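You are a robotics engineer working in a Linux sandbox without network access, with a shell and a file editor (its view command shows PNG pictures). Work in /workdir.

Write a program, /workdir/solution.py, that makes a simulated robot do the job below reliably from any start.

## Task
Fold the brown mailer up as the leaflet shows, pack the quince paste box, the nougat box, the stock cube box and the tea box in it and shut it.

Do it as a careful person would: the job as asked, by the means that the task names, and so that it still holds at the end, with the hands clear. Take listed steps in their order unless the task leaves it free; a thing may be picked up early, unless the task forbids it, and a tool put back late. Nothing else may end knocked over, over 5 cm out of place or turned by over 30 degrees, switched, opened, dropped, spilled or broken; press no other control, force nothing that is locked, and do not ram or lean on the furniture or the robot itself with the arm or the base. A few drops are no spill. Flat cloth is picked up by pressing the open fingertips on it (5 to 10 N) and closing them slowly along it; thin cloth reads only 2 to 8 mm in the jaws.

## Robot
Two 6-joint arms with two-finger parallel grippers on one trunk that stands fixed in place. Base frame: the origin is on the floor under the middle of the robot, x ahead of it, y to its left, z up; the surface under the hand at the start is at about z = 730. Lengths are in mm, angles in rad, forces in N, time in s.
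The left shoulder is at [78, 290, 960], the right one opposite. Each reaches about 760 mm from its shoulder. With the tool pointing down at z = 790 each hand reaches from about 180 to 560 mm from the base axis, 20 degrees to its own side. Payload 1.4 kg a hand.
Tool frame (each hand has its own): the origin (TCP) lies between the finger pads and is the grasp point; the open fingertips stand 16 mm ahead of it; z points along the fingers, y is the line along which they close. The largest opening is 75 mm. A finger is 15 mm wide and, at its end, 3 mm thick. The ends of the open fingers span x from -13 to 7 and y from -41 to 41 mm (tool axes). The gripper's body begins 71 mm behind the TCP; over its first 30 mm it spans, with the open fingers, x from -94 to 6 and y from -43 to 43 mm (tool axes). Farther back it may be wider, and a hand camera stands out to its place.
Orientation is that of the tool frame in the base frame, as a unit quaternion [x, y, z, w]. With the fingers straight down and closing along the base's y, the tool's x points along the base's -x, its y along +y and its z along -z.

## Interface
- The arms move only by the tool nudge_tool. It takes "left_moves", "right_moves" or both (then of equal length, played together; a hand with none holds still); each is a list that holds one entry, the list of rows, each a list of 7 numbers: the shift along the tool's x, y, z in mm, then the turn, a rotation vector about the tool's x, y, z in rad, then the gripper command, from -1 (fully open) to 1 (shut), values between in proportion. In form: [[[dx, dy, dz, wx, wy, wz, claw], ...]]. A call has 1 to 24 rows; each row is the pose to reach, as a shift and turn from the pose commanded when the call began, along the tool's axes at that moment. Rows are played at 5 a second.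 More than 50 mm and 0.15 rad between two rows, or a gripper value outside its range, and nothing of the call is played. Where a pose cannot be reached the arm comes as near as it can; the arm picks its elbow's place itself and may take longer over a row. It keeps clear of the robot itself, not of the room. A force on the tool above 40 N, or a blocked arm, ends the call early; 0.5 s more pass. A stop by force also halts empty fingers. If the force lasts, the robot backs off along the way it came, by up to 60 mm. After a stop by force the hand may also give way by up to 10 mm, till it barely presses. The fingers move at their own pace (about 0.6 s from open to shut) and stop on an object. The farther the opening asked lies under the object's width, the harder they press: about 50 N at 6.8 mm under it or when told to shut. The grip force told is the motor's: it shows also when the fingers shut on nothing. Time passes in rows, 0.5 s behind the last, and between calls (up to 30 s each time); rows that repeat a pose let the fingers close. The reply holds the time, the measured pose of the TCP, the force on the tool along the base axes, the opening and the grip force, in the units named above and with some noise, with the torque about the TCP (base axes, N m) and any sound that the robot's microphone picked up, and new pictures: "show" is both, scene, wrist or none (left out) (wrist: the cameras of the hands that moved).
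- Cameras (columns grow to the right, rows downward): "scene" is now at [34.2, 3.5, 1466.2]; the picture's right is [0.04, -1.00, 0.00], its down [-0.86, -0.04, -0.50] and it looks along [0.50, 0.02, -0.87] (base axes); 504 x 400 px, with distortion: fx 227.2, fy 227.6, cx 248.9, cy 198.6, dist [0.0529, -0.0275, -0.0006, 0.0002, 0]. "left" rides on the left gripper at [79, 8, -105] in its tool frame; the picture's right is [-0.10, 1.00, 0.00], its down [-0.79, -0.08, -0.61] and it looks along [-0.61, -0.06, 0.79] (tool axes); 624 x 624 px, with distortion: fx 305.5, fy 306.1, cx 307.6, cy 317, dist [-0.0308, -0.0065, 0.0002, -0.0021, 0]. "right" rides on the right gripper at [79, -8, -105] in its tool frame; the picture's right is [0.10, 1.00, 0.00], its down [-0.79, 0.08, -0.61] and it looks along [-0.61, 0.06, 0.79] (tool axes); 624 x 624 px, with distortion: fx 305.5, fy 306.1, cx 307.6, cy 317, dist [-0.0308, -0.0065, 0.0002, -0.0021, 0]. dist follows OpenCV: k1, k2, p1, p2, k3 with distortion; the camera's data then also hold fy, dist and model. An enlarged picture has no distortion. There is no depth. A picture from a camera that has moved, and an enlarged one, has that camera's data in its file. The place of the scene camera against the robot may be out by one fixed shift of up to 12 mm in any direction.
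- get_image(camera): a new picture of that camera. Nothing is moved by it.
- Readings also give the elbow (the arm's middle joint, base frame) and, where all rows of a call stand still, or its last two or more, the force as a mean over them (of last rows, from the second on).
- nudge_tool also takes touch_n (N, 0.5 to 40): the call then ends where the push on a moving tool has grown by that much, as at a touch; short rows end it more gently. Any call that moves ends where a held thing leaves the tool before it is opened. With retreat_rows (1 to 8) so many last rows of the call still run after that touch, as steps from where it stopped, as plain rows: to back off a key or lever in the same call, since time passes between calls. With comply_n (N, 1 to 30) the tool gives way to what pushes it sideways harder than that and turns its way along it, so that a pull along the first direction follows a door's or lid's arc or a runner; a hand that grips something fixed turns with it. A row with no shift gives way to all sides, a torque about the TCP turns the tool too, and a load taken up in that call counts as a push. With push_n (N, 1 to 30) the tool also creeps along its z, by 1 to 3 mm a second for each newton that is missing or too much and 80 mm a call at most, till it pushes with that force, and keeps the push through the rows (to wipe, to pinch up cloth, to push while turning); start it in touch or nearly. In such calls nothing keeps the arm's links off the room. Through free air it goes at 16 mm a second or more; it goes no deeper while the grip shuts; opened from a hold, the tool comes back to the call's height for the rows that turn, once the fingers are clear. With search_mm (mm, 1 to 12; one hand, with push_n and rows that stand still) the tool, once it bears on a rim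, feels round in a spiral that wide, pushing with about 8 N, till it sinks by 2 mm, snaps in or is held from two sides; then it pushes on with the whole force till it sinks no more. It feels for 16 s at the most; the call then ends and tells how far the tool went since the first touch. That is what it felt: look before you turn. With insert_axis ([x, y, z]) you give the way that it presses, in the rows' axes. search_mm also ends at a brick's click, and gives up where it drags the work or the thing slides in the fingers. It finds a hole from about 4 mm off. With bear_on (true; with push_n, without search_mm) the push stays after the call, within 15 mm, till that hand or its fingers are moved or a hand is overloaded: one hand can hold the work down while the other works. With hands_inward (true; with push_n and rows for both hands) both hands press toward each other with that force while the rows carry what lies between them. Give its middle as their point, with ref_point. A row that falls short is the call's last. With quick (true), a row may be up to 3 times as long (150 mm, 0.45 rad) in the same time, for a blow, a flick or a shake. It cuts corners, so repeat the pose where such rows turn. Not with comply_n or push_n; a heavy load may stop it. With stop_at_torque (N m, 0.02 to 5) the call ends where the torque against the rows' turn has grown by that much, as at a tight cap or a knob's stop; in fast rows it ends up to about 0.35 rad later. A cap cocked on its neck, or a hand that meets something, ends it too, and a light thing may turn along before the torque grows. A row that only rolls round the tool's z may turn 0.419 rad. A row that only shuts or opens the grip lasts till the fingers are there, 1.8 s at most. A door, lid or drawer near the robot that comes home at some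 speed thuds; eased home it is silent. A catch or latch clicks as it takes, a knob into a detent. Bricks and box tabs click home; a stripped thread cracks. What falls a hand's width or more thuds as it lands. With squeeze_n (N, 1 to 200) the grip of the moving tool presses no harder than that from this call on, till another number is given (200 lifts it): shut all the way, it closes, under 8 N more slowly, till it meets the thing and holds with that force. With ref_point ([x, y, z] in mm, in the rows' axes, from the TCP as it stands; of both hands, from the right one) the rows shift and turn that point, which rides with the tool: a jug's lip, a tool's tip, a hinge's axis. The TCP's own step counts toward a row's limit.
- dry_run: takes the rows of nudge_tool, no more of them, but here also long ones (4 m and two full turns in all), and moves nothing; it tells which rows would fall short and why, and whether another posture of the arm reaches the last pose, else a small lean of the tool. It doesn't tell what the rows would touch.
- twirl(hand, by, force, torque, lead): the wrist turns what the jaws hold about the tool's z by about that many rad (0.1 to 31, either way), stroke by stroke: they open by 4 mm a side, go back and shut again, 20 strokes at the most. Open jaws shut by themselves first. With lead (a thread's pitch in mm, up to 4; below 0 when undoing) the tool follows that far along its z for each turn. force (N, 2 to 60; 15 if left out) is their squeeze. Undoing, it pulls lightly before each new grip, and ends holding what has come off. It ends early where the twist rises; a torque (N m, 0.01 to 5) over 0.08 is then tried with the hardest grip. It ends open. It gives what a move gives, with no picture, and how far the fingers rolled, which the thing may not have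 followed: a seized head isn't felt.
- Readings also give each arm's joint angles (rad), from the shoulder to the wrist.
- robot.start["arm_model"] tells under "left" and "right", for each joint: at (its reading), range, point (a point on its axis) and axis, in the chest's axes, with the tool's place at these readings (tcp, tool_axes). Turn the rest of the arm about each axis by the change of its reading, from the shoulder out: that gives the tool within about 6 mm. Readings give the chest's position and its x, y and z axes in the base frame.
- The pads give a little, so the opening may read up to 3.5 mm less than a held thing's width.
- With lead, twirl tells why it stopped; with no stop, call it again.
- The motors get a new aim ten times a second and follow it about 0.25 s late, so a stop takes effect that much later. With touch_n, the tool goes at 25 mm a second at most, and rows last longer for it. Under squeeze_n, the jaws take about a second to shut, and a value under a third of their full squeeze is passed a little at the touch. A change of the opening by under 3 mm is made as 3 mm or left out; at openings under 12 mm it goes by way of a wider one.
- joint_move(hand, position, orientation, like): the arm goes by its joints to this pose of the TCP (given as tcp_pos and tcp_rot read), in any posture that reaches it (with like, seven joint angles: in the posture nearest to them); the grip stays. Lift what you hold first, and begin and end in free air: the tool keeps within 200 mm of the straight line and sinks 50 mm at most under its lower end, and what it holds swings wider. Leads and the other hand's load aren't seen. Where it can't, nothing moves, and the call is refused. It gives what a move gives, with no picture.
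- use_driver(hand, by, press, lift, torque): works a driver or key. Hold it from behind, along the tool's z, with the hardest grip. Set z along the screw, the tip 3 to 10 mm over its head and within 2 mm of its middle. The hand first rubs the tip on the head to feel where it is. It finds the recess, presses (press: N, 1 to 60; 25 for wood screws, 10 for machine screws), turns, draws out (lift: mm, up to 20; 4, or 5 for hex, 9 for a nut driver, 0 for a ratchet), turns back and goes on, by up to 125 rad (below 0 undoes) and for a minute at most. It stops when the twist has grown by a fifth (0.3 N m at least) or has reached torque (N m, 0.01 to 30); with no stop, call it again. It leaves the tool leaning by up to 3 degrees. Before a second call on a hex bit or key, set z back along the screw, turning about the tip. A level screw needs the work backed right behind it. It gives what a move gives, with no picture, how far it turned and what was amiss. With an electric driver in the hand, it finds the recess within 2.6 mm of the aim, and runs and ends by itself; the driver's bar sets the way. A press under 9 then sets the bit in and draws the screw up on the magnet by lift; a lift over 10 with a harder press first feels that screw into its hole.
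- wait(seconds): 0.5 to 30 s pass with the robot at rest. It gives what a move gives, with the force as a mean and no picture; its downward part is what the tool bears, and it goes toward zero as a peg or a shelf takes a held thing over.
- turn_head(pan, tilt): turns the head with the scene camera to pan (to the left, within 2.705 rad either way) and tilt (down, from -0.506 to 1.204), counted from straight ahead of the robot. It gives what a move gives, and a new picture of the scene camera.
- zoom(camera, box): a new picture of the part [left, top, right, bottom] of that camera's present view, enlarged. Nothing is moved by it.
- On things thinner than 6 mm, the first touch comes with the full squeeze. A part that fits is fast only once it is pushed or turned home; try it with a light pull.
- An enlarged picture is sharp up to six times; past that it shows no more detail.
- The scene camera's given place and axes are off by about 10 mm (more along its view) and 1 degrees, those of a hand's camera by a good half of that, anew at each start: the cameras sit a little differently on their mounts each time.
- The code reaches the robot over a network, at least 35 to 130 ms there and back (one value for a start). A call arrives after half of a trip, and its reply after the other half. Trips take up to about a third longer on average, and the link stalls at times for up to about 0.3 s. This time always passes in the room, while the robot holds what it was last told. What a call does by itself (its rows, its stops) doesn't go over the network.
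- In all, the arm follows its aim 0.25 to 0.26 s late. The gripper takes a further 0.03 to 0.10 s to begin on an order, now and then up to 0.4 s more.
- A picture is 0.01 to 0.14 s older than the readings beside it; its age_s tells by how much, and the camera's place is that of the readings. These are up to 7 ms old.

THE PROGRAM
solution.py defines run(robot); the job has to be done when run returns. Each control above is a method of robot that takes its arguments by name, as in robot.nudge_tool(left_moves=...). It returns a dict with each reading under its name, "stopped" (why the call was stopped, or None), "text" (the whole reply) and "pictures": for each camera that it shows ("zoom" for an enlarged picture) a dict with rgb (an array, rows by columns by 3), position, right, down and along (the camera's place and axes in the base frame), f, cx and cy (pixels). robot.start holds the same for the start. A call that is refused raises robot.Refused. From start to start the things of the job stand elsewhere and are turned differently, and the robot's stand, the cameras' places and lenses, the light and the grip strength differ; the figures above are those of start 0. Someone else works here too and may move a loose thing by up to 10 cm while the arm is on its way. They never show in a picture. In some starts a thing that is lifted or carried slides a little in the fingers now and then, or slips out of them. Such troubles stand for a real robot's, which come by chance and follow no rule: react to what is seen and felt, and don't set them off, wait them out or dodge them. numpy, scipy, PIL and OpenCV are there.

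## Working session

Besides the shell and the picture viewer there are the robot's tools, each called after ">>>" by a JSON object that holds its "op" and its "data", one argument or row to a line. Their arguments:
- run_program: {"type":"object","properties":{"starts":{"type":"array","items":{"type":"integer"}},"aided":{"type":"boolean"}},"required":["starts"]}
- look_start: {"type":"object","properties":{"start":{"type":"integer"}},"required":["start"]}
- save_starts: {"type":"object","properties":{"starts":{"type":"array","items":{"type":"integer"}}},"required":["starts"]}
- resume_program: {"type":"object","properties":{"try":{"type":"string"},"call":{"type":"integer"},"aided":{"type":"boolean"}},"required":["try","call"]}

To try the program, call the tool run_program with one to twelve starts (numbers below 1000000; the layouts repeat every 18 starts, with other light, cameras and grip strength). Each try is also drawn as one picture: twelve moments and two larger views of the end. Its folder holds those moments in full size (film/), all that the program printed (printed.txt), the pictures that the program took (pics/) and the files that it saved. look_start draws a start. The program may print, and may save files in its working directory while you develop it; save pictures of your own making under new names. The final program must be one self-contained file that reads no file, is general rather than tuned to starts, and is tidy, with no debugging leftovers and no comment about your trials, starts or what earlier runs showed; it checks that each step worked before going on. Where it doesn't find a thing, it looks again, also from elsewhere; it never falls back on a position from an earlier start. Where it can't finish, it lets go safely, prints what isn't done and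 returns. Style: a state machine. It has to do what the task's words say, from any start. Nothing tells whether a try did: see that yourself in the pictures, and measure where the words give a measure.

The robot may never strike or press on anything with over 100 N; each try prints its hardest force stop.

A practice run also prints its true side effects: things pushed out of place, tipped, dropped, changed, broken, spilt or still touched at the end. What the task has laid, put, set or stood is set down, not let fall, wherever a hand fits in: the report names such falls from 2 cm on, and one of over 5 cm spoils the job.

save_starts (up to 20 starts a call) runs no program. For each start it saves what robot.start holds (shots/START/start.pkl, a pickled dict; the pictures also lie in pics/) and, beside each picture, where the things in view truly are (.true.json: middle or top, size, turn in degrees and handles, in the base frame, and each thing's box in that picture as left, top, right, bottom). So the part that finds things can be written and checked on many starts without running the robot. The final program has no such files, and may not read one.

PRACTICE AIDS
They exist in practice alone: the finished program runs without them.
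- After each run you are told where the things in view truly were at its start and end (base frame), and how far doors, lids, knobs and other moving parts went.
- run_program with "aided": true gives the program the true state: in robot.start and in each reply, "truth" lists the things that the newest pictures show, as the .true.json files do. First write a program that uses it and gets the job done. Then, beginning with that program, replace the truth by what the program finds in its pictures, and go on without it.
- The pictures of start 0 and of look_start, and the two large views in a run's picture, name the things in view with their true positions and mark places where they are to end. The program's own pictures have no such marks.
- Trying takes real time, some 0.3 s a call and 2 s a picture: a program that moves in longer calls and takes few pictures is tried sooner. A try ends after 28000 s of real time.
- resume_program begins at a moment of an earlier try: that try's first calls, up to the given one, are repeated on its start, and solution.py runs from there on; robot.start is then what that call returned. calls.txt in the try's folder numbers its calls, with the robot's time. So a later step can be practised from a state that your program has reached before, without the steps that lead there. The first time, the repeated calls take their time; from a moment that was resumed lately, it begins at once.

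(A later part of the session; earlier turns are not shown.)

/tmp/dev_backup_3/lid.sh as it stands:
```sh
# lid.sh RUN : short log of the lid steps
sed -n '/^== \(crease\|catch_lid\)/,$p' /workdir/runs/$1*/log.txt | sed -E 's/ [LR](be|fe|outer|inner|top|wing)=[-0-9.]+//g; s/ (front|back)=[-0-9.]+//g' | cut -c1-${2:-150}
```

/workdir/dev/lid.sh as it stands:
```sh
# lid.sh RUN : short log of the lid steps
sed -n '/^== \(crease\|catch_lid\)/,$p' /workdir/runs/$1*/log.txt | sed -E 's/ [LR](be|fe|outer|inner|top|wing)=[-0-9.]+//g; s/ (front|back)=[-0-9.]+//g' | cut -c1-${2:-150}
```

```bash
cd /workdir/dev; cat > lidlog.sh <<'E'
sh /workdir/dev/lid.sh $1 | grep -v -E "agree|park" | awk '/watch/{sub(/.*watch/,"   ->"); printf "%s", $0; next} {printf "\n%s", $0}' | cut -c1-190
E
sh lidlog.sh 133
```

```text
== catch_lid call 523 t=0 cpu=0
[524]   approach r:16 w=52.9/0 lag=[ 0 -2  0] F=[ 2 -1  1]   -> [445.0, -8.0, 731.0] -90.0 0 lid=52 tuck=65
[526]   locate [442.   -8.8] turn -1.1 d=0.3 share=0.92  | true [445.0, -8.0, 731.0] -90.0 0 lid=52 tuck=65
[527]   catch_lid r:22 w=33.4/0 lag=[ 5 15  2] F=[-1  1  0]   -> [479.0, -8.0, 731.0] -87.0 0 lid=59 tuck=103
== shut call 528 t=973 cpu=1
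[529]   shut r:5 w=33.4/0 lag=[4 7 2] F=[-1  2  0]   -> [479.0, -8.0, 731.0] -87.0 0 lid=67 tuck=87
[531]   shut r:5 w=33.4/0 lag=[3 3 3] F=[0 1 2]   -> [479.0, -8.0, 731.0] -87.0 0 lid=71 tuck=80
[533]   shut r:3 w=39.6/1 lag=[-1 -4 -2] F=[0 0 1]   -> [478.0, -8.0, 731.0] -87.0 0 lid=77 tuck=80
[535]   shut r:3 w=45.8/0 lag=[-3 -3 -2] F=[ 0 -1  0]   -> [478.0, -8.0, 731.0] -87.0 0 lid=77 tuck=80
[538]   press_down r:25 w=55.4/0 lag=[ 10 -28 -19] F=[ 0 -1  2]   -> [480.0, -8.0, 731.0] -87.0 0 lid=80 tuck=78
[540]   press_down l:3 w=74.8/0 lag=[1 0 0] F=[1 0 0] r:11 w=55.4/0 lag=[ -4 -13  -1] F=[ 0  1 -1]   -> [488.0, -2.0, 731.0] -87.0 0 lid=52 tuck=80   -> [488.0, -2.0, 731.0] -87.0 0 lid=52 t
[544]   see_lid r:7 w=75.0/0 lag=[ 1  2 -1] F=[0 2 0]   -> [488.0, -2.0, 731.0] -87.0 0 lid=52 tuck=80   -> [488.0, -2.0, 731.0] -87.0 0 
   see_lid (np.float64(55.029868693390924), np.float64(79.20328368554217))
[547] see [488.0, -2.0, 731.0] -87.0 0 
!! shut Trouble('the lid does not stay shut') shut:2063,press_down:2078
[548] FAIL [488.0, -2.0, 731.0] -87.0 0 
== recover call 548 t=996 cpu=2
[557]   locate [481.6  -4.4] turn 1.9 d=2.6 share=0.65  | true [488.0, -2.0, 731.0] -87.0 0 
[558]   see_lid r:18 w=75.0/0 lag=[-1 -2  0] F=[ 1 -2  0]
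   see_lid (np.float64(55.19355754361873), np.float64(80.86005729745423))
[559] see [488.0, -2.0, 731.0] -87.0 0 lid=52 tuck=80
== catch_lid call 559 t=1012 cpu=6
[560]   approach r:17 w=57.0/0 lag=[0 0 1] F=[ 0 -1  1]   -> [488.0, -2.0, 731.0] -87.0 0 lid=52 tuck=80
[562]   locate [484.5  -4.2] turn 1.9 d=2.9 share=0.92  | true [488.0, -2.0, 731.0] -87.0 0 lid=52 tuck=80
[563]   catch_lid r:18 w=33.6/0 lag=[ 6 12 -1] F=[0 1 1]   -> [517.0, -2.0, 731.0] -83.0 0 lid=62 tuck=100
== shut call 564 t=1022 cpu=6
[565]   shut r:5 w=30.9/0 lag=[4 7 2] F=[-1  2 -1]   -> [517.0, -2.0, 731.0] -83.0 0 lid=66 tuck=90
[567]   shut r:5 w=34.0/1 lag=[3 4 2] F=[-1  2  0]   -> [517.0, -2.0, 731.0] -83.0 0 lid=71 tuck=83
[569]   shut r:3 w=37.2/0 lag=[-2 -3  0] F=[0 1 0]   -> [517.0, -2.0, 731.0] -83.0 0 lid=76 tuck=80
[571]   shut r:3 w=45.1/1 lag=[-3 -2  2] F=[ 1 -1  1]   -> [517.0, -2.0, 731.0] -83.0 0 lid=74 tuck=80
[574]   press_down r:25 w=55.0/0 lag=[-2 -9  3] F=[ 0 -1 10]   -> [517.0, -2.0, 731.0] -83.0 0 lid=86 tuck=50
[576]   press_down l:3 w=74.8/0 lag=[-1  0  0] F=[-1  1  0] r:11 w=55.4/0 lag=[ -3 -10  -4] F=[ 1 -2 -2]   -> [517.0, -2.0, 731.0] -83.0 0 lid=53 tuck=65   -> [517.0, -2.0, 731.0] -83.0 0 li
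[580]   see_lid r:7 w=75.0/0 lag=[ 2 -1 -3] F=[0 6 1]   -> [517.0, -2.0, 731.0] -83.0 0 lid=53 tuck=65   -> [517.0, -2.0, 731.0] -83.0 0 
   see_lid (np.float64(56.12244955862432), np.float64(61.731182638561584))
[583] see [517.0, -2.0, 731.0] -83.0 0 
!! shut Trouble('the lid does not stay shut') shut:2063,press_down:2078
[584] FAIL [517.0, -2.0, 731.0] -83.0 0    -> [517.0, -2.0, 731.0] -83.0 0    -> [517.0, -2.0, 731.0] -83.0 0 
[592] END [517.0, -2.0, 731.0] -83.0 0 
time 1050.5
```

```bash
cd /workdir/dev; ls; wc -l *.py; cat build.sh; cat ex.sh; cat res.sh
```

```text
a_math.py
b_arm.py
bd.sh
build.sh
c_rig.py
clicks.py
d_view.py
dv.py
e_blank.py
e_room.py
ex.sh
f_boxes.py
f_cal.py
fake.py
first_success.txt
g_table.py
h_poses.py
i_bench.py
j_job.py
k_run.py
lg.sh
lg2.sh
lg3.sh
lib.py
lid.sh
lidlog.sh
mklib.sh
old
res.sh
s.py
s2.py
s3.py
sheet.py
sm.py
sub.py
t.py
v1.py
z_dev.py
   106 a_math.py
   151 b_arm.py
   226 c_rig.py
    15 clicks.py
    79 d_view.py
    20 dv.py
   193 e_blank.py
    38 e_room.py
    61 f_boxes.py
    54 f_cal.py
    65 fake.py
    46 g_table.py
   222 h_poses.py
   269 i_bench.py
   728 j_job.py
    32 k_run.py
  2205 lib.py
   330 s.py
    21 s2.py
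    14 s3.py
     8 sheet.py
    11 sm.py
     2 sub.py
    16 t.py
    13 v1.py
   125 z_dev.py
  5050 total
cd /workdir/dev; cat a_math.py b_arm.py c_rig.py d_view.py e_blank.py e_room.py f_cal.py f_boxes.py g_table.py h_poses.py i_bench.py j_job.py k_run.py > lib.py; cat lib.py "$@" > ../solution.py; python3 -m py_compile ../solution.py
# ex.sh RUN CALL 'python settings' : resume with /tmp/x.py
f=$(ls /workdir/runs/$1/ck$(printf %04d $2)_*.pkl | tail -1)
echo "RESUME='$f'; $3" > /tmp/set.py; sh /workdir/dev/build.sh z_dev.py /tmp/set.py /tmp/x.py; echo $f
# res.sh RUN CALL 'python settings'
f=$(ls /workdir/runs/$1*/ck$(printf %04d $2)_*.pkl | tail -1)
echo "RESUME='$f'; $3" > /tmp/set.py; sh /workdir/dev/build.sh z_dev.py /tmp/set.py; echo $f
```

```bash
cd /workdir/dev; cat j_job.py
```

```text
# ---------------------------------------------------------------- the job

STATES = ("survey", "calibrate", "lay_out", "clear", "place", "lift", "walls", "prop", "ears", "raise_side", "roll_side", "catch_side",
          "squeeze_side", "lock_side", "pack", "wings", "tuck", "crease", "catch_lid", "shut", "press_lid", "recover")
PLACES = {"quince paste box": (-33, 4, 0), "tea box": (33, 4, 0),           # u, v and the height of the underside
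          "stock cube box": (0, -8, 19), "nougat box": (0, -21, 19)}
WAY_IN = (((0, 0, 12),), ((0, -1, 34), (0, -8, 22), (0, -7, 15)))           # straight down, and round the box before it
CALIBRATION_POSES = ((-120, 60, 900, 0, 0, 0), (-30, 170, 850, 0, 0, 85), (-70, 190, 810, -90, 50, 0), (-160, 40, 820, -20, 45, 70),
                     (-60, -60, 830, -90, 15, -60), (-140, 0, 820, 0, 35, -50), (-30, 60, 840, -150, 25, 10), (-90, 20, 800, 0, 0, 20))
SIDE_PANELS = (" outer", " top", " inner")
SIDE_SHAPES = ((0, 0, 0), (8, 41, 0), (50, 3, 3), (52, 46, 66), (90, 85, 95))      # outer wall, top and inner wall, left alone
LID_SHAPES = [{"lid": lid, "tuck": tuck} for lid, tuck in ((0, 0), (0, 43), (10, 75), (35, 80), (57, 80), (57, 45), (75, 95), (90, 90))]
MIDDLE = pose(None, (*BLANK_MIDDLE, 0))


def turn_of(base):
    return math.degrees(wrap(yaw_of(base) + math.pi / 2))


def hand_for(box):
    return "left" if box[1, 3] > 0 else "right"


class Job(Bench):
    """The states of the job; each does its step, checks it and gives the name of the next one."""

    def __init__(self, robot):
        super().__init__(robot)
        self.first = self.second = None             # the hands in the order in which they hold the front wall
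        self.side = self.site = self.work_x = None  # the second hand's side, and where the mailer is worked on
        self.calibrated, self.locked = [], []
        self.missed = Counter()                     # the ways of sliding the blank that did not work
        self.failures, self.failed = Counter(), None
        self.lid_rest = 0                           # the angle to which the lid springs back

    # ---- getting ready

    def survey(self):
        rig = self.rig
        rig.anchor(*SIDE)
        rig.play(*[rig.track(hand).swing(park_pose(hand), 75).hold(2) for hand in SIDE])
        for _ in range(2):
            base, match = spot_blank(rig.look(TABLE_TOP))
            eye, self.base, share = settle_eye(rig.look(corners(base, {}), 40), base)
            if match > 0.6 and share > 0.6:
                break
        else:
            raise Trouble("the flat mailer is not found")
        rig.eye = eye
        self.table = Table(rig.look(TABLE_TOP))
        return "calibrate"

    def calibrate(self):
        rig, hand = self.rig, next(hand for hand in SIDE if hand not in self.calibrated)
        side, views = SIDE[hand], []
        x, y = carry(self.base, MIDDLE[:3, 3])[:2]
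        for dx, dy, z, azimuth, tilt, roll in CALIBRATION_POSES:
            goal = pose(tilted(side * azimuth, tilt, side * roll), (max(min(x, 440) + dx, 310), y + side * dy, z))
            if self.reachable(hand, goal, opening=75):
                rig.play(self.reach(hand, goal, 75).hold(2), show="wrist")
                views.append(rig.hand_view(hand))
                views[-1].poses = panel_poses(self.base, {})
        self.park(hand)
        if self.locate() > 3:
            return "calibrate"
        count, scatter = calibrate(rig.arms[hand], views)
        if count < 4 or scatter > 1.8 or np.abs(rig.arms[hand].errors / ERROR_SPREAD).max() > 4.5:
            rig.arms[hand].set_errors(np.zeros(22))
            raise Trouble(f"the {hand} hand's pictures do not agree with the mailer")
        rig.white[hand] = np.median([view.balance() for view in views], 0)
        self.calibrated.append(hand)
        return "calibrate" if len(self.calibrated) < 2 else "lay_out"

    def lay_out(self):
        """Moves the head camera's place to where the arms say it is, and chooses where to work."""
        rig = self.rig
        drift = np.mean([arm.drift() for arm in rig.arms.values()], 0) * (1, 1, 0)
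        for arm in rig.arms.values():
            arm.set_errors(arm.errors - np.r_[drift, np.zeros(19)])
        rig.eye, self.base = shifted(rig.eye, -drift), shifted(self.base, -drift)
        self.table = Table(rig.look(TABLE_TOP))
        self.work_x = max(425, self.table.near + 105)
        self.side = 1 if turn_of(self.base) < 0 else -1
        self.first, self.second = ("left", "right")[::self.side]
        sites = [standing(x, 166 * self.side, -105 * self.side) for x in np.arange(self.work_x - 25, 365, -5)]
        self.site = next((site for site in sites if self.table.before_leaflet(corners(site, {})) > 30), sites[-1])
        return "clear"

    def packing_grasp(self, name, hand, box, spare=0):
        """The grasp by which a box that lies so can be taken up to be packed, or None."""
        grasps = [flat_pose(0, 0, turn, 0) @ box_grasp(name, 31, 13 if PLACES[name][2] else 15) for turn in (0, math.pi)]
        return next((G for G in grasps if self.reachable(hand, box @ G, shifted(box @ G, UP * 45), opening=75, spare=spare)), None)

    def out_of_the_way(self, name, box, spare=4):
        """Whether a box that lies so is clear of all the folding and can be packed from there."""
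        balls, hand = box_balls(name, box), hand_for(box)
        swept = np.linspace(*[carry(T, MIDDLE[:3, 3]) for T in (self.base, self.site)], 8)
        return (np.abs(balls[:, 1]).min() > 395 and room_between(balls, np.c_[swept, np.full(8, 240)]) > 10
                and all(room_between(balls, box_balls(other, T)) > 30 for other, T in self.boxes.items() if other != name)
                and self.table.within(balls) > 25 and self.packing_grasp(name, hand, box, spare) is not None)

    def places_aside(self, name, hand):
        places = (flat_pose(x, y * SIDE[hand], 0, TABLE + BOXES[name][2] / 2) for y in (435, 420, 465, 495) for x in range(320, 570, 15))
        return (place for place in places if self.out_of_the_way(name, place, 10))

    def plan_clearing(self, name, hand, box):
        """A grasp on the box and a place aside to put it, or None."""
        arm, others = self.rig.arms[hand], [box_balls(other, T) for other, T in self.boxes.items() if other != name]

        def possible(T):
            return self.reachable(hand, T, shifted(T, UP * 45), opening=75)

        def clear_of_others(T):
            balls = arm.balls(arm.solve(T)[0], BOXES[name][1] + 20)
            return all(room_between(balls, other) > -3 for other in others)

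        turns = [flat_pose(0, 0, turn, 0) for turn in (0, math.pi)]
        grasps = [turn @ box_grasp(name, tilt) for tilt in (0, 15, -15, 30, -30, 42, -42, 52) for turn in turns]
        grasps = [grasp for grasp in grasps if possible(box @ grasp) and clear_of_others(box @ grasp)]
        return next(((grasp, place @ turn) for place in self.places_aside(name, hand) if grasps for grasp in grasps for turn in turns
                     if possible(place @ turn @ grasp)), None)

    def put_aside(self, name):
        """Moves a box out of the way, or, if it cannot be taken up where it lies, toward there."""
        rig, hand, plan = self.rig, hand_for(self.boxes[name]), []
        if not self.plan_clearing(name, hand, self.boxes[name]):
            place = next(self.places_aside(name, hand), pose(None, (420, 420 * SIDE[hand], 0)))
            self.drag(name, hand, place[:3, 3])
            return

        def choose_grasp(box):
            plan[:] = self.plan_clearing(name, hand, box) or ()
            if not plan:
                raise Trouble(f"no grasp is found on the {name}")
            return plan[0]

        self.pick(name, hand, choose_grasp)
        grasp, place = plan
        rig.play(self.reach(hand, shifted(place @ grasp, UP * 35), rig.arms[hand].opening), carrying=True)
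        self.set_down(hand, place @ grasp)
        rig.play(rig.track(hand).hold(3, min(75, BOXES[name][1] + 24)).line(shifted(place @ grasp, UP * 45)))
        self.boxes[name] = place
        self.park(hand)

    def clear(self):
        for name in BOXES:
            self.find_box(name)
        astray = {name: box for name, box in self.boxes.items() if not self.out_of_the_way(name, box)}
        if not astray:
            return "place"
        self.put_aside(next((name for name, box in astray.items() if self.plan_clearing(name, hand_for(box), box)), min(astray)))
        return "clear"

    def plan_sliding(self):
        """The hand, the side and the slot by which the blank can be slid farthest toward its site, and its poses on the way."""
        turn = wrap(yaw_of(self.site) - yaw_of(self.base))
        goal = self.site @ MIDDLE @ flat_pose(0, 0, np.clip(turn, -0.12, 0.12), 0)      # the fingertip has play in the slot
        distance, angle = gap(self.base @ MIDDLE, goal)
        way = [blend(self.base @ MIDDLE, goal, share) @ inv(MIDDLE) for share in np.linspace(0, 1, 3 + int(max(distance, 120 * angle) / 24))]
        for i, base in list(enumerate(way))[1:]:
            while self.table.before_leaflet(corners(base, {})) < 22:
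                way[i] = base = shifted(base, (-5, 0, 0))
        best = (0,)
        for hand, side, v, lean, flip in itertools.product(SIDE, (1, -1), (29.5, -29.5), (1, -1), (1, -1)):
            arm, keys = self.rig.arms[hand], [Frame(base, side).pose(slot_key(v, lean, flip)) for base in way]
            if self.reachable(hand, shifted(keys[0], UP * 50), keys[0], opening=14):
                q, steps = arm.solve(keys[0])[0], 0
                for key in keys[1:]:
                    raised = arm.solve(shifted(key, UP * 50), q)[1]
                    q, miss = arm.solve(key, q)
                    if max(miss, raised) > 1 or q[2] < BENT + 0.1 or body_room(arm.balls(q, 14)) < 25:
                        break
                    steps += 1
                best = max(best, (steps / 2 ** self.missed[hand, side, (v, lean, flip)], steps, v, lean, hand, side, flip))
        if not best[0]:
            raise Trouble("no way is found to slide the flat mailer")
        _, steps, v, lean, hand, side, flip = best
        return hand, side, (v, lean, flip), way[:steps + 1]

    def at_site(self):
        distance, angle = gap(self.base, self.site)
        return max(distance / 18, angle / 0.07) < 1 + self.missed.total() / 5

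    def place(self):
        self.locate()
        if self.at_site():
            return "lift"
        hand, side, slot, way = self.plan_sliding()
        self.rig.play(self.reach(hand, slot_key(*slot, w=50), 14, self.frame(hand, side)))
        if not self.undisturbed():
            return "place"
        track = self.track(hand, side).line(slot_key(*slot, w=9), step=12).hold(2).line(slot_key(*slot), step=3).press(-3 * UP, 2)
        track.line(slot_key(*slot, du=-6), slot_key(*slot, du=6), slot_key(*slot), step=3).hold(2)
        keys, track.frame = [Frame(base, side).pose(slot_key(*slot)) for base in way], Frame()
        for A, B in zip(keys, keys[1:]):
            track.line(B, step=6, turn=0.05, force=1.5 * unit(B[:3, 3] - A[:3, 3] + 1e-6) - 3 * UP)
        self.rig.play(track.hold(2).press(SLACK, 2).line(shifted(keys[-1], UP * 50), step=15))
        self.base = way[-1]
        self.park(hand)
        self.locate()
        if gap(self.base @ MIDDLE, way[-1] @ MIDDLE)[0] > 0.6 * gap(way[0] @ MIDDLE, way[-1] @ MIDDLE)[0] + 5:
            self.missed[hand, side, slot] += 1
        return "place"

    # ---- back wall and front wall

    def lift(self):
        """One hand pins the back wall; the other pushes the front edge toward it till the base rises, and so creases it."""
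        rig, hand = self.rig, self.first
        track = self.approach(self.second, back_pin(70), 0, self.side)
        rig.play(track.line(back_pin(11), step=15).hold(1).line(back_pin(2.6), step=3).press((0, -5, -16)).hold(1))
        if self.angles.get("base", 0) > 12:
            return "walls"

        def arc(tilt, r=165):
            return front_edge(56.5 - r * cosd(tilt), r * sind(tilt))

        track = self.approach(hand, front_edge(-123, 50), 50, self.side)
        track.line(front_edge(-119, 6), step=12).line(front_edge(-119, 0), step=3).hold(1).line(front_edge(-104, 0), step=3).hold(1)
        track.line(front_edge(-109, 0), force=(0, 4, -1)).press((0, 10, -1), 2).hold(1)
        for tilt in np.arange(2.5, 71, 2.5):
            track.line(arc(tilt), force=base_load(tilt, 10, min(2, tilt / 7.5)))
        track.hold(2).line(arc(55), force=base_load(55, 5, 0), step=10).line(arc(40, 170), force=SLACK, step=10)
        rig.play(track.line(arc(40, 240)))
        self.angles["base"] = 20
        self.locate("base")
        if self.angles["base"] < 12:
            raise Trouble("the base has not risen")
        return "walls"

    def pinch_base(self):
        """Pinches the front wall while it is still in line with the risen base."""
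        tilt = self.angles["base"] + 1
        track = self.reach(self.first, front_grip(tilt + 2, 0, 75, tilt + 2), 36, self.frame(self.first, self.side))
        self.rig.play(track.hold(1).line(front_grip(tilt, 0, 24, tilt), step=12).hold(1).hold(4, 0))
        self.check_pinch(self.first, "front wall")

    def walls(self):
        """Rolls the base over the back wall to crease that, lays it down again and creases the front wall."""
        rig, hand, pin, side = self.rig, self.first, self.second, self.side
        if not self.hold:
            self.pinch_base()

        def roll(tilts, load):
            track = self.track(hand, side)
            for tilt in tilts:
                track.line(front_grip(tilt, 0, 24, tilt), step=12, force=front_load(tilt, base_load(tilt, *load(tilt))))
            return track.hold(1)

        def creasing(tilt):
            return min(10, tilt / 9, 21 - tilt / 10), 2.7

        rig.play(roll(np.linspace(self.angles["base"] + 5, 92, 8), creasing), self.track(pin, side).press((0, -3, -9), 10))
        self.angles = {"base": 92}
        rig.play(self.track(pin, side).press((0, 0, -4), 1).line(shifted(back_pin(6), (0, 20, 0)), step=10, force=SLACK)
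                 .line(shifted(back_pin(33), (0, 140, 0))))
        self.park(pin)
        peak = next((tilt for tilt in (138, 134, 130) if self.reachable(hand, self.frame(hand, side).pose(front_grip(tilt, 0, 24, tilt)))), 126)
        rig.play(roll(np.linspace(102, peak, 4), creasing).press(front_load(peak, (0, -4, -13))).hold(1))
        track = roll(np.linspace(peak - 8, 80, 6), lambda tilt: ((tilt - 80) / 7.5, (tilt - 80) / 30))
        for tilt in range(70, -1, -10):
            moment = min(300, (80 - tilt) * 13)
            track.line(front_grip(80, 0, 24, tilt), step=12, force=front_load(80, -(2 + moment / 113 / max(cosd(tilt), 0.5)) * UP, moment))
        track.hold(1)
        for angle, moment in ((100, 300), (112, 300), (120, 300), (90, 130)):
            track.line(front_grip(angle, 0), force=front_load(angle, -6 * UP, moment)).hold(2)
< truncated lines 269-425 >
... presses and not on_wall:
                break
        self.park(hand)
        if rig.clicks < 2 and (self.see_side() < 80 or not self.failures["lock_side"]):
            raise Trouble(f"the {hand} side wall is not locked")
        self.angles.update({hand + " outer": 90, hand + " top": 89, hand + " inner": 91, "back": 88})
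        self.locked.append(hand)
        if len(self.locked) == 2:
            self.bring(self.packing_site("left"))
        self.let_go(87)
        self.locate("back", "lid")
        return "ears" if len(self.locked) < 2 else "pack"

    # ---- packing

    def packing_site(self, hand):
        """Where the mailer stands for this hand to lay a box lengthwise: turned so that the wrist passes the lid."""
        return standing(self.work_x, 0, 27 * SIDE[hand])

    def push_back(self, hand, tool):
        """With the front finger, pushes the box just laid in back against the back wall."""
        def finger(v, roll):
            R = rot(U * math.radians(roll)) @ (inv(self.base) @ tool)[:3, :3]
            return touching(R, (7, -np.sign(R[1, 1]) * 27.5, 16), (0, v, 28))

        track = self.track(hand, 1).line(finger(-35, 13), step=5)
        for v in range(-30, 13, 6):
            track.line(finger(v, np.interp(v, (-35, 0), (13, 25))))
        self.rig.play(track.hold(2).line(finger(-2, 25), step=5).line(shifted(finger(-2, 25), (0, -20, 70)), step=12))

    def pack(self):
        rig, name = self.rig, next((name for name in PLACES if name not in self.packed), None)
        if name is None:
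            return "wings"
        self.find_box(name)
        hand, (u, v, w) = hand_for(self.boxes[name]), PLACES[name]
        self.locate("lid")
        if self.packing_grasp(name, hand, self.boxes[name], 2) is None:
            self.put_aside(name)
            return "pack"
        distance, angle = gap(self.base, self.packing_site(hand))
        if (w and angle > 0.12) or distance > 30:
            self.take_hold(hand)
            self.bring(self.packing_site(hand))
            self.let_go(89)
            self.locate("lid")

        def choose_grasp(box):
            grasp = self.packing_grasp(name, hand, box)
            if grasp is None:
                raise Trouble(f"no grasp is found on the {name}")
            return grasp

        grasp = self.pick(name, hand, choose_grasp)
        tail = (-SIDE[hand] * U if w else slope(0))
        place = flat_pose(u, v, 0 if w else math.pi / 2, HALF + w + BOXES[name][2] / 2)
        place = max((place @ flat_pose(0, 0, turn, 0) for turn in (0, math.pi)), key=lambda T: -(T @ grasp)[:3, 2] @ tail)
        for _ in range(3):
            rig.play(self.reach(hand, shifted(self.base @ place @ grasp, UP * (72 - w)), rig.arms[hand].opening).hold(1), carrying=True)
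            self.check_grip(hand, name)
            if self.undisturbed():
                break
        tool = self.base @ place @ grasp
        rig.play(rig.track(hand).line(shifted(tool, UP * (72 - w)), step=8), carrying=True)
        self.set_down(hand, tool, np.array(WAY_IN[name == "nougat box"]) @ self.base[:3, :3].T)
        rig.play(rig.track(hand).hold(3, BOXES[name][1] + 5))
        if name == "stock cube box":
            self.push_back(hand, tool)
            place = shifted(place, (0, 36, 0))
        else:
            rig.play(rig.track(hand).line(shifted(tool, UP * (75 - w)), step=12))
        self.packed[name] = place
        self.park(hand)
        self.locate("lid")
        if box_shown(rig.look(corners(self.base, self.angles)), name, self.base @ place) < 0.5:
            raise Trouble(f"the {name} does not lie in its place")
        return "pack"

    # ---- shutting

    def twist_wing(self, hand, first):
        """Pinches a wing and turns it about its crease, as a push on the flat wing would bend the lid instead."""
        self.rig.play(self.approach(hand, wing_pinch(first, 72), 36).line(wing_pinch(first), step=12).hold(1).hold(4, 0))
        self.check_pinch(hand, "wing")
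        track = self.track(hand)
        for angle in (*np.linspace(first + 6, 70, 10), 70, 58, 46, 35):
            track.line(wing_pinch(angle), force=np.r_[SLACK, -140 * UP * (len(track.rows) < 12)])
        self.rig.play(track.hold(3, 30).line(wing_pinch(35, 72)))
        self.angles[hand + " wing"] = 33

    def wings(self):
        """Folds a wing, and presses it nearly flat on the lid so that it springs back to a right angle."""
        rig, hand = self.rig, next((hand for hand in SIDE if self.angles.get(hand + " wing", 0) < 82), None)
        if hand is None:
            return "tuck"
        self.take_hold(OTHER[hand])
        name, site = hand + " wing", standing(self.work_x - 12, 0, 0)
        if gap(self.base, site)[0] > 12 or gap(self.base, site)[1] > 0.06:
            self.bring(site)
        rig.play(self.holding(89, 10, 250).hold(1))
        self.locate("lid")
        if self.angles.get(name, 0) < 30:
            self.twist_wing(hand, self.angles.get(name, 0))
        first = self.angles[name]
        track = self.approach(hand, wing_pose(first, off=18, r=72), 50).line(wing_pose(first, off=18), step=15)
        for angle in np.linspace(first, 120, 8):
            push = min(3.6, (angle - first) / 8)
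            track.line(wing_pose(angle, give=2 * push * cosd(angle)), force=push * wing_push(angle), step=8)
        for angle, opening, push in ((130, 38, 3), (142, 28, 2), (152, 20, 1), (159, 15, 0)):
            track.line(wing_pose(angle, opening, 1.5), opening=opening, force=push * wing_push(110), step=5).hold(1)
        rig.play(track.hold(3))
        track = self.track(hand).line(wing_pose(130, 42), opening=42, step=8).line(wing_pose(90, 58, 9), opening=58, step=10)
        rig.play(track.hold(1).line(shifted(wing_pose(90, 58, 9), (60, 0, 25))))
        self.angles[name] = 88
        self.park(hand)
        self.let_go(89)
        self.see_wing(name)
        if self.angles[name] < 82:
            raise Trouble(f"the {name} is not folded")
        return "wings"

    def see_wing(self, name):
        self.recognise([{name: angle} for angle in (0, 30, 60, 88)], "lid", name)

    def tuck(self):
        rig, hand = self.rig, "right"
        rig.play(self.approach(hand, tuck_pinch(0, 75), 40).line(tuck_pinch(0), step=12).hold(1).hold(4, 0))
        self.check_pinch(hand, "tuck flap")
        track = self.track(hand).press(tuck_load(0, 0, 4), 2)
        for tuck in range(8, 89, 8):
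            track.line(tuck_pinch(tuck), force=tuck_load(tuck, min(220, tuck * 20), 4, min(2.2, tuck / 10)))
        track.hold(2)
        for tuck in (76, 65, 54, 44):
            track.line(tuck_pinch(tuck), force=tuck_load(tuck, (tuck - 44) * 5, (tuck - 44) / 11))
        rig.play(track.hold(3, 40).line(tuck_pinch(44, 75)))
        self.angles["tuck"] = 43
        return "crease"

    def cornering(self, track, corner, steps):
        """Leads a track through these steps of a way to take the corner between the tuck and the lid."""
        for step in steps:
            T, opening, load = corner(*step)
            track.line(T, opening=opening, step=5, force=load)
        return track

    def crease(self):
        """Folds the tuck farther, till its corner with the lid is cradled between the fingertips."""
        start, opening, _ = corner_press(0, 43, 44, 8, 8)
        track = self.approach("right", shifted(start, UP * 20), opening).line(start, step=10)
        self.cornering(track, corner_press, [(1, 45, 44, 8), (6, 50, 44, 8), (11, 56, 44, 8), (14, 62, 44, 8), (16, 68, 44, 8), (17, 74, 43, 7),
                                             (17, 80, 42, 6), (17, 86, 41, 4), (16, 92, 40), (15, 98, 39), (14, 104, 38), (13, 110, 37),
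                                             (12, 118, 36), (12, 126, 35)])
        self.rig.play(self.cornering(track, corner_cradle, [(12, 132), (15, 132), (19, 132)]).hold(1))
        self.angles["lid"] = 19
        return "shut"

    def see_lid(self):
        """From above, the lid hardly changes the mailer's outline: a hand's camera looks at it from the side."""
        self.rig.play(self.reach("right", LID_VIEW, 75, self.frame("right")).hold(2), show="wrist")
        view = self.rig.hand_view("right")
        self.park("right")
        base, self.angles, _ = best_fit(view, [(self.base, {**self.angles, **shape}) for shape in LID_SHAPES], ("lid", "tuck"))
        self.angles["lid"] = min(self.angles["lid"], 90)
        return self.angles["lid"], self.angles["tuck"]

    def catch_lid(self):
        """Cradles the corner again, with the tuck creased already; the other hand keeps the mailer from sliding back."""
        self.lid_rest = lid = self.angles["lid"] = self.angles["lid"] - 2
        tuck = min(self.angles["tuck"], 95)
        if lid > 20 and self.reachable("left", self.frame("left").pose(back_stop(72, 5))):
            track = self.approach("left", back_stop(85, 45), 0).line(back_stop(72, 10), step=12).line(back_stop(63, 8), step=3)
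            self.rig.play(track.hold(1).line(back_stop(63, 3), step=2).press(-8 * UP).hold(1))
        steps = [(lid, angle, np.clip((angle - tuck) / (132 - tuck), 0, 1), np.interp(lid + angle, (105, 135), (12, 0)), lid)
                 for angle in np.linspace(tuck - 15, 132, 12)]
        start, opening, _ = corner_cradle(*steps[0])
        track = self.approach("right", shifted(start, UP * 35), opening).line(start, step=8)
        self.rig.play(self.cornering(track, corner_cradle, steps).hold(1))
        return "shut"

    def shut(self):
        """Brings the tuck's end in behind the front wall, lets it spring against that and swings the finger away from it."""
        rig, hand, cradle = self.rig, "right", functools.partial(corner_cradle, rest=self.lid_rest)
        swing = [((lid - 3.5, 132), (lid, 132)) for lid in np.arange(67, self.angles["lid"] + 3, -7)[::-1]]
        self.angles.update(lid=40, tuck=85)
        if rig.lag(hand)[2] < -10:
            raise Trouble("the lid has slipped from the fingers")
        for steps in (*swing, ((69, 127, 0.8), (70, 122, 0.6)), ((70, 116, 0.5), (70, 110, 0.4))):
            rig.correct(hand)
            rig.play(self.cornering(self.track(hand), cradle, steps).hold(1))
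        rig.correct(hand)
        track = self.cornering(self.track(hand), cradle, ((70, 104, 0.3), (70, 98, 0)))
        for lid, pitch in ((72, 68), (75, 82), (79, 95)):
            track.line(lid_press(lid, pitch), opening=55, step=4, force=-4 * UP).hold(2)
        return self.press_down(track)

    def press_lid(self):
        """Comes down on a lid that is nearly shut."""
        start = lid_press(self.angles["lid"], 100)
        return self.press_down(self.approach("right", shifted(start, UP * 35), 55).line(start, step=6))

    def press_down(self, track):
        rig, shut = self.rig, lid_press(90, 100)
        rig.play(track.line(lid_press(84, 100), step=4, force=-6 * UP).hold(2).line(shut, step=4, force=-8 * UP).hold(5))
        rig.play(self.track("right").press(SLACK).line(shifted(shut, UP * 15), step=4).line(shifted(shut, UP * 110)),
                 self.track("left").press(SLACK))
        self.angles.update(lid=60, tuck=90)
        self.free("left")
        if self.see_lid()[0] < 84:
            raise Trouble("the lid does not stay shut")
        return "done"

    # ---- after a step has failed

    def stop_work(self, keep_hold=False):
        """Takes the force off both hands and frees them, the one that holds the front wall last."""
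        rig = self.rig
        rig.rest(0.5)
        rig.anchor(*SIDE)
        rig.take_over()
        holder = self.hold.hand if self.hold else self.first or "left"
        self.free(OTHER[holder])
        if not (keep_hold and self.hold and self.pinches(holder)):
            self.free(holder)

    def recover(self):
        """Frees the hands, sees what shape the mailer has and gives the state to go on from."""
        stage = STATES.index(self.failed)
        self.stop_work(keep_hold=STATES.index("prop") <= stage <= STATES.index("lock_side") and not self.failures["recover"])
        if stage <= STATES.index("place"):
            if self.failed != "survey":
                self.locate()
            return self.failed
        if stage <= STATES.index("prop"):
            return self.recover_walls()
        if stage <= STATES.index("lock_side"):
            return self.recover_side()
        if self.failed == "pack":
            self.locate("lid")
            return "pack"
        if self.failed == "wings":
            for hand in SIDE:
                self.see_wing(hand + " wing")
            return "wings"
        return self.recover_lid()

    def recover_walls(self):
        leg = self.second + " back ear"
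        if not self.hold:
            shapes = ((0, 0, 0), (20, 0, 0), (45, 0, 0), (65, 0, 0), (65, 0, 62), (0, 35, 62), (-2, 67, 62))
            self.recognise([dict(zip(("base", "back", "front", leg), (*shape, 0))) for shape in shapes], "base", "back")
            if self.angles["back"] > 67:
                self.angles[leg] = -70
                return "ears"
            if self.angles["front"]:
                self.angles["back"] += self.angles["base"]
                self.take_hold(self.first, (self.side, 0))
        if self.hold:
            self.locate("back", "lid")
            return "prop" if self.angles["back"] > 52 else self.tip_back()
        if self.angles["base"] < 12:
            self.angles = {}
            return "clear"
        self.angles["back"] = 0
        if not self.at_site():
            self.pinch_base()
            self.slide(self.first, [self.site], 0)
            self.free(self.first)
            self.locate("base")
        return "lift"

    def tip_back(self):
        """Lays a back wall that has sunk down on the table again, to crease it anew."""
        self.bring(self.site)
        tilt, track = max(self.angles["back"], 20), self.track(self.first, self.side)
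        for share in np.linspace(0.2, 1, 5):
            track.line(front_grip(89 + share * (tilt - 27), 0, 24, share * tilt), step=12)
        self.rig.play(track.hold(1))
        self.angles = {"base": tilt, "front": 62}
        self.locate("base")
        return "lift"

    def recover_side(self):
        if len(self.locked) == 2:
            if self.hold:
                self.let_go(87)
            self.locate("back", "lid")
            return "pack"
        outer = self.see_side()
        if outer < 15:
            if self.hold:
                self.let_go(87 if self.locked else 62)
            return "ears"
        if not self.hold:
            self.take_hold(OTHER[self.side_hand()])
        self.rig.play(self.holding(88 if self.locked else 86, 13, 200).hold(1))
        self.locate(*self.loose)
        return "catch_side" if outer < 80 else "lock_side"

    def recover_lid(self):
        self.recognise(LID_SHAPES)
        lid, tuck = self.see_lid()
        if lid < 20 and tuck < 55:
            return "tuck" if tuck < 28 else "crease"
        return "catch_lid" if lid < 67 else "press_lid"
```

```bash
cd /workdir/dev; sed -n 269,427p j_job.py; cat k_run.py
```

```text
        rig.play(track)
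        self.check_pinch(hand, "front wall")
        self.hold, self.angles = Hold(hand, side, 0, 24), {"front": 90, "back": 65}
        self.locate("back", "lid")
        if self.angles["back"] < 52:
            raise Trouble("the back wall does not stay up")
        return "prop"

    def prop(self):
        """Bends a back ear backward as a leg, which keeps the back wall up till the first side wall holds it."""
        rig, hand, side = self.rig, self.second, self.side
        turned = [standing(self.base[0, 3], 130 * side, -60 * side), standing(self.work_x + 15, 110 * side, -35 * side)]
        self.bring(*turned)
        rig.play(self.holding(60, 10).hold(1))
        self.angles["front"] = 62
        self.locate("back", "lid")
        start = prop_pose(0, -20)
        track = self.approach(hand, shifted(start, (35, 0, 45)), 0).line(start, step=15)
        for angle in np.linspace(0, -140, 11):
            down = np.interp(-angle, (0, 25, 60, 110), (0, 1.5, 1.5, 0))
            track.line(prop_pose(angle), force=-min(1.8, -angle / 11) * wing_push(angle) - down * UP)
        track.hold(2)
        for angle in (-120, -100, -80, -60, -45):
            track.line(prop_pose(angle), force=-max(0, (-angle - 65) / 35) * wing_push(angle))
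        rig.play(track.line(shifted(prop_pose(-45), (35, 0, 45))))
        self.angles.update({hand + " back ear": -70, "back": 69})
        self.park(hand)
        self.let_go(62)
        self.angles["base"] = -3
        self.locate("base", "back", "lid")
        if self.angles["back"] < 67:
            raise Trouble("the back wall is not propped up")
        return "ears"

    # ---- ears and side walls

    def side_hand(self):
        """The hand whose side of the mailer is to be folded next."""
        return self.second if self.locked else self.first

    def fold_ear(self, hand, end):
        name, wall = (hand + " back ear", self.angles["back"]) if end > 0 else (hand + " front ear", 89)
        first, last = self.angles.get(name, 0), 175 if end > 0 else 152
        start = ear_pose(end, wall, first, 24)
        track = self.approach(hand, shifted(start, (55, 0, 55)), 0).line(start, step=15)
        for angle in np.linspace(first, last, int((last - first) / 15) + 1):
            track.line(ear_pose(end, wall, angle), force=min(1.8, (angle - first) / 11) * ear_push(end, wall, angle))
        track.hold(2)
        for angle in (135, 115, 95, 75, 60):
            track.line(ear_pose(end, wall, angle), force=max(0, (angle - 85) / 40) * ear_push(end, wall, angle))
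        self.rig.play(track.line(shifted(ear_pose(end, wall, 60), (55, 0, 55))))
        self.angles[name] = 80

    def ears(self):
        hand = self.side_hand()
        self.take_hold(OTHER[hand])
        self.bring(standing(self.work_x, 0, -8 * self.side * len(self.locked)))
        self.angles["back"] = 88 if self.locked else 80
        self.rig.play(self.holding(89, 11, 120).hold(1))
        self.locate("back", "lid")
        for end in (1, -1):
            self.fold_ear(hand, end)
        self.locate("back", "lid")
        return "raise_side"

    def raise_side(self):
        """The holding hand lifts the mailer so that a finger gets under the side wall, which then raises it."""
        rig, hand = self.rig, self.side_hand()
        angle, lift = (87, 34) if self.locked else (82, 36)
        under = shifted(side_pose(0, 0), UP * 12)
        track = self.reach(hand, shifted(under, (55, 0, 30)), 0, self.frame(hand)).line(shifted(under, (50, 0, 0)), step=15)
        rig.play(track, self.holding(angle + 3, lift=lift))
        rig.play(self.track(hand).line(under, step=12).hold(1))
        rig.play(self.track(hand).line(side_pose(20, 26), step=8), self.holding(angle).press(front_load(angle, -13 * UP, 80)).hold(1))
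        self.angles.update({hand + " outer": 14, hand + " top": 6, hand + " inner": 6})
        self.locate(hand + " outer", hand + " inner", "back", "lid")
        return self.stand_side(self.track(hand), 25)

    def stand_side(self, track, first):
        """With a fingertip behind the side wall, pushes that on from this angle till it is upright."""
        hand = self.side_hand()
        for outer in range(first, 91, 5):
            track.line(side_pose(outer, outer + min(14, outer - 19)), force=1.9 * side_push(outer + 20))
        self.rig.play(track.hold(1))
        self.rig.play(self.holding(88 if self.locked else 86, 13, 200).hold(1))
        self.angles.update({hand + " outer": 89, hand + " top": 7, hand + " inner": 6, hand + " front ear": 90, hand + " back ear": 90})
        self.locate("back", "lid")
        return "roll_side"

    def roll_side(self):
        """Rolls the inner wall over the ears, till the fingers stand astride the double wall."""
        track = self.track(self.side_hand())
        for inner, opening in ((120, 0), (135, 10), (150, 24), (165, 36), (180, 36)):
            track.line(side_pose(90, inner, opening), opening=opening, step=6, force=7.5 * side_push(inner))
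        return self.straddle_side(track.hold(1), ((36, 53, 10, 8), (33, 46, 9, 4), (29, 36, 6, 0)))

    def straddle_side(self, track, steps):
        for opening, w, down, clear in steps:
            track.line(shifted(side_fork(opening, w), clear * U), opening=opening, force=-down * UP, step=4).hold(2)
        self.rig.play(track)
        return "squeeze_side"

    def catch_side(self):
        """Gets hold again of a side wall that has sprung back, rolled over or not."""
        hand = self.side_hand()
        outer, top, inner = (self.angles[hand + name] for name in SIDE_PANELS)
        if top + inner < 60:
            start = shifted(side_pose(outer, outer + top + inner), -15 * side_push(outer))
            return self.stand_side(self.approach(hand, shifted(start, (45, 0, 0)), 0).line(start, step=12), 5 * int(outer / 5))
        start = side_lever(outer, 18, 10)
        track = self.approach(hand, shifted(start, (35, 0, 35)), 38).line(start, step=12)
        for share in np.linspace(0, 1, 9):
            angle = outer + (90 - outer) * share
            track.line(side_lever(angle, 18), step=6, force=5 * share * side_push(angle))
        return self.straddle_side(track.hold(2).line(side_lever(90, 0), turn=0.06), ((33, 43, 8, -5), (29, 36, 6, 0)))

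    def squeeze_side(self):
        """Squeezes the double wall, in small steps for a light grip, and strokes the inner wall down, its tabs into their slots."""
        rig, hand = self.rig, self.side_hand()
        rig.clicks = 0
        rig.play(self.track(hand).line(side_fork(25, 27, 4), opening=25, force=SLACK, step=8).hold(2))
        if rig.lag(hand)[2] > 12:
            raise Trouble(f"the fingers are not astride the {hand} side wall")
        for wide, push in ((22, 13), (19, 16)):
            for opening in range(wide, 12, -3) if rig.clicks < 2 else ():
                rig.play(self.track(hand).hold(2, opening).line(side_fork(opening, 24, 7), step=8).hold(1))
            if rig.clicks < 2:
                rig.play(self.track(hand).press((push, 0, 0)).press((push, 1.5, -10), 2).press((push, 3.3, -23), 8).hold(1).press(SLACK))
        rig.play(self.track(hand).hold(3, 30).line(side_fork(26, 75)))
        self.angles.update({hand + " outer": 90, hand + " top": 85, hand + " inner": 95})
        if rig.clicks < 2:
            self.park(hand)
            if self.see_side() < 80:
                raise Trouble(f"the {hand} side wall has sprung back")
        self.locate("back", "lid")
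        return "lock_side"

    def see_side(self):
        """Finds the shape of the side wall in work; gives the angle of its outer wall."""
        names = [self.side_hand() + name for name in SIDE_PANELS]
        self.recognise([dict(zip(names, shape)) for shape in SIDE_SHAPES], names[0], "back", "lid")
        return self.angles[names[0]]

    def lock_side(self):
        """Presses on the double wall, each time nearer to its inner edge, till the fingertips pass inside it."""
        rig, hand, way, presses = self.rig, self.side_hand(), np.array([-0.1, 0.15, -1]), 0
        self.approach(hand, side_top(96, 80), 0)
        for u in range(96, 80, -3):
            rig.play(self.track(hand).line(side_top(u, 72)).hold(3))
            rig.correct(hand, 0.8)
            rig.play(self.track(hand).line(side_top(u, 68)).hold(2).line(side_top(u, 60), step=3, force=6 * way).hold(2))
            track, on_wall = self.track(hand), rig.lag(hand)[2] > -7
            if on_wall:
                track.press(14 * way, 2).hold(1).press(22 * way, 2).hold(3)
            rig.play(track.press(SLACK).line(side_top(u, 80)))
            presses += on_wall
            if presses and not on_wall:
                break
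        self.park(hand)


def work(job, state):
    visits = Counter()
    while state != "done":
        visits[state] += 1
        try:
            if visits[state] > 20:
                raise Trouble("the step does not come to an end")
            state = getattr(job, state)()
        except (Trouble, job.rig.robot.Refused, ValueError) as trouble:
            print(f"{state}: {trouble}")
            job.failures[state] += 1
            job.failed = job.failed if state == "recover" else state
            if job.failures[state] > 4:
                return give_up(job)
            state = "recover"
    print("The mailer is folded, packed and shut.")


def give_up(job):
    for _ in range(2):
        try:
            job.stop_work()
            break
        except (Trouble, job.rig.robot.Refused, ValueError) as trouble:
            print(f"letting go: {trouble}")
    print(f"Not done: the step '{job.failed}' and those after it.")


def run(robot):
    work(Job(robot), "survey")
```

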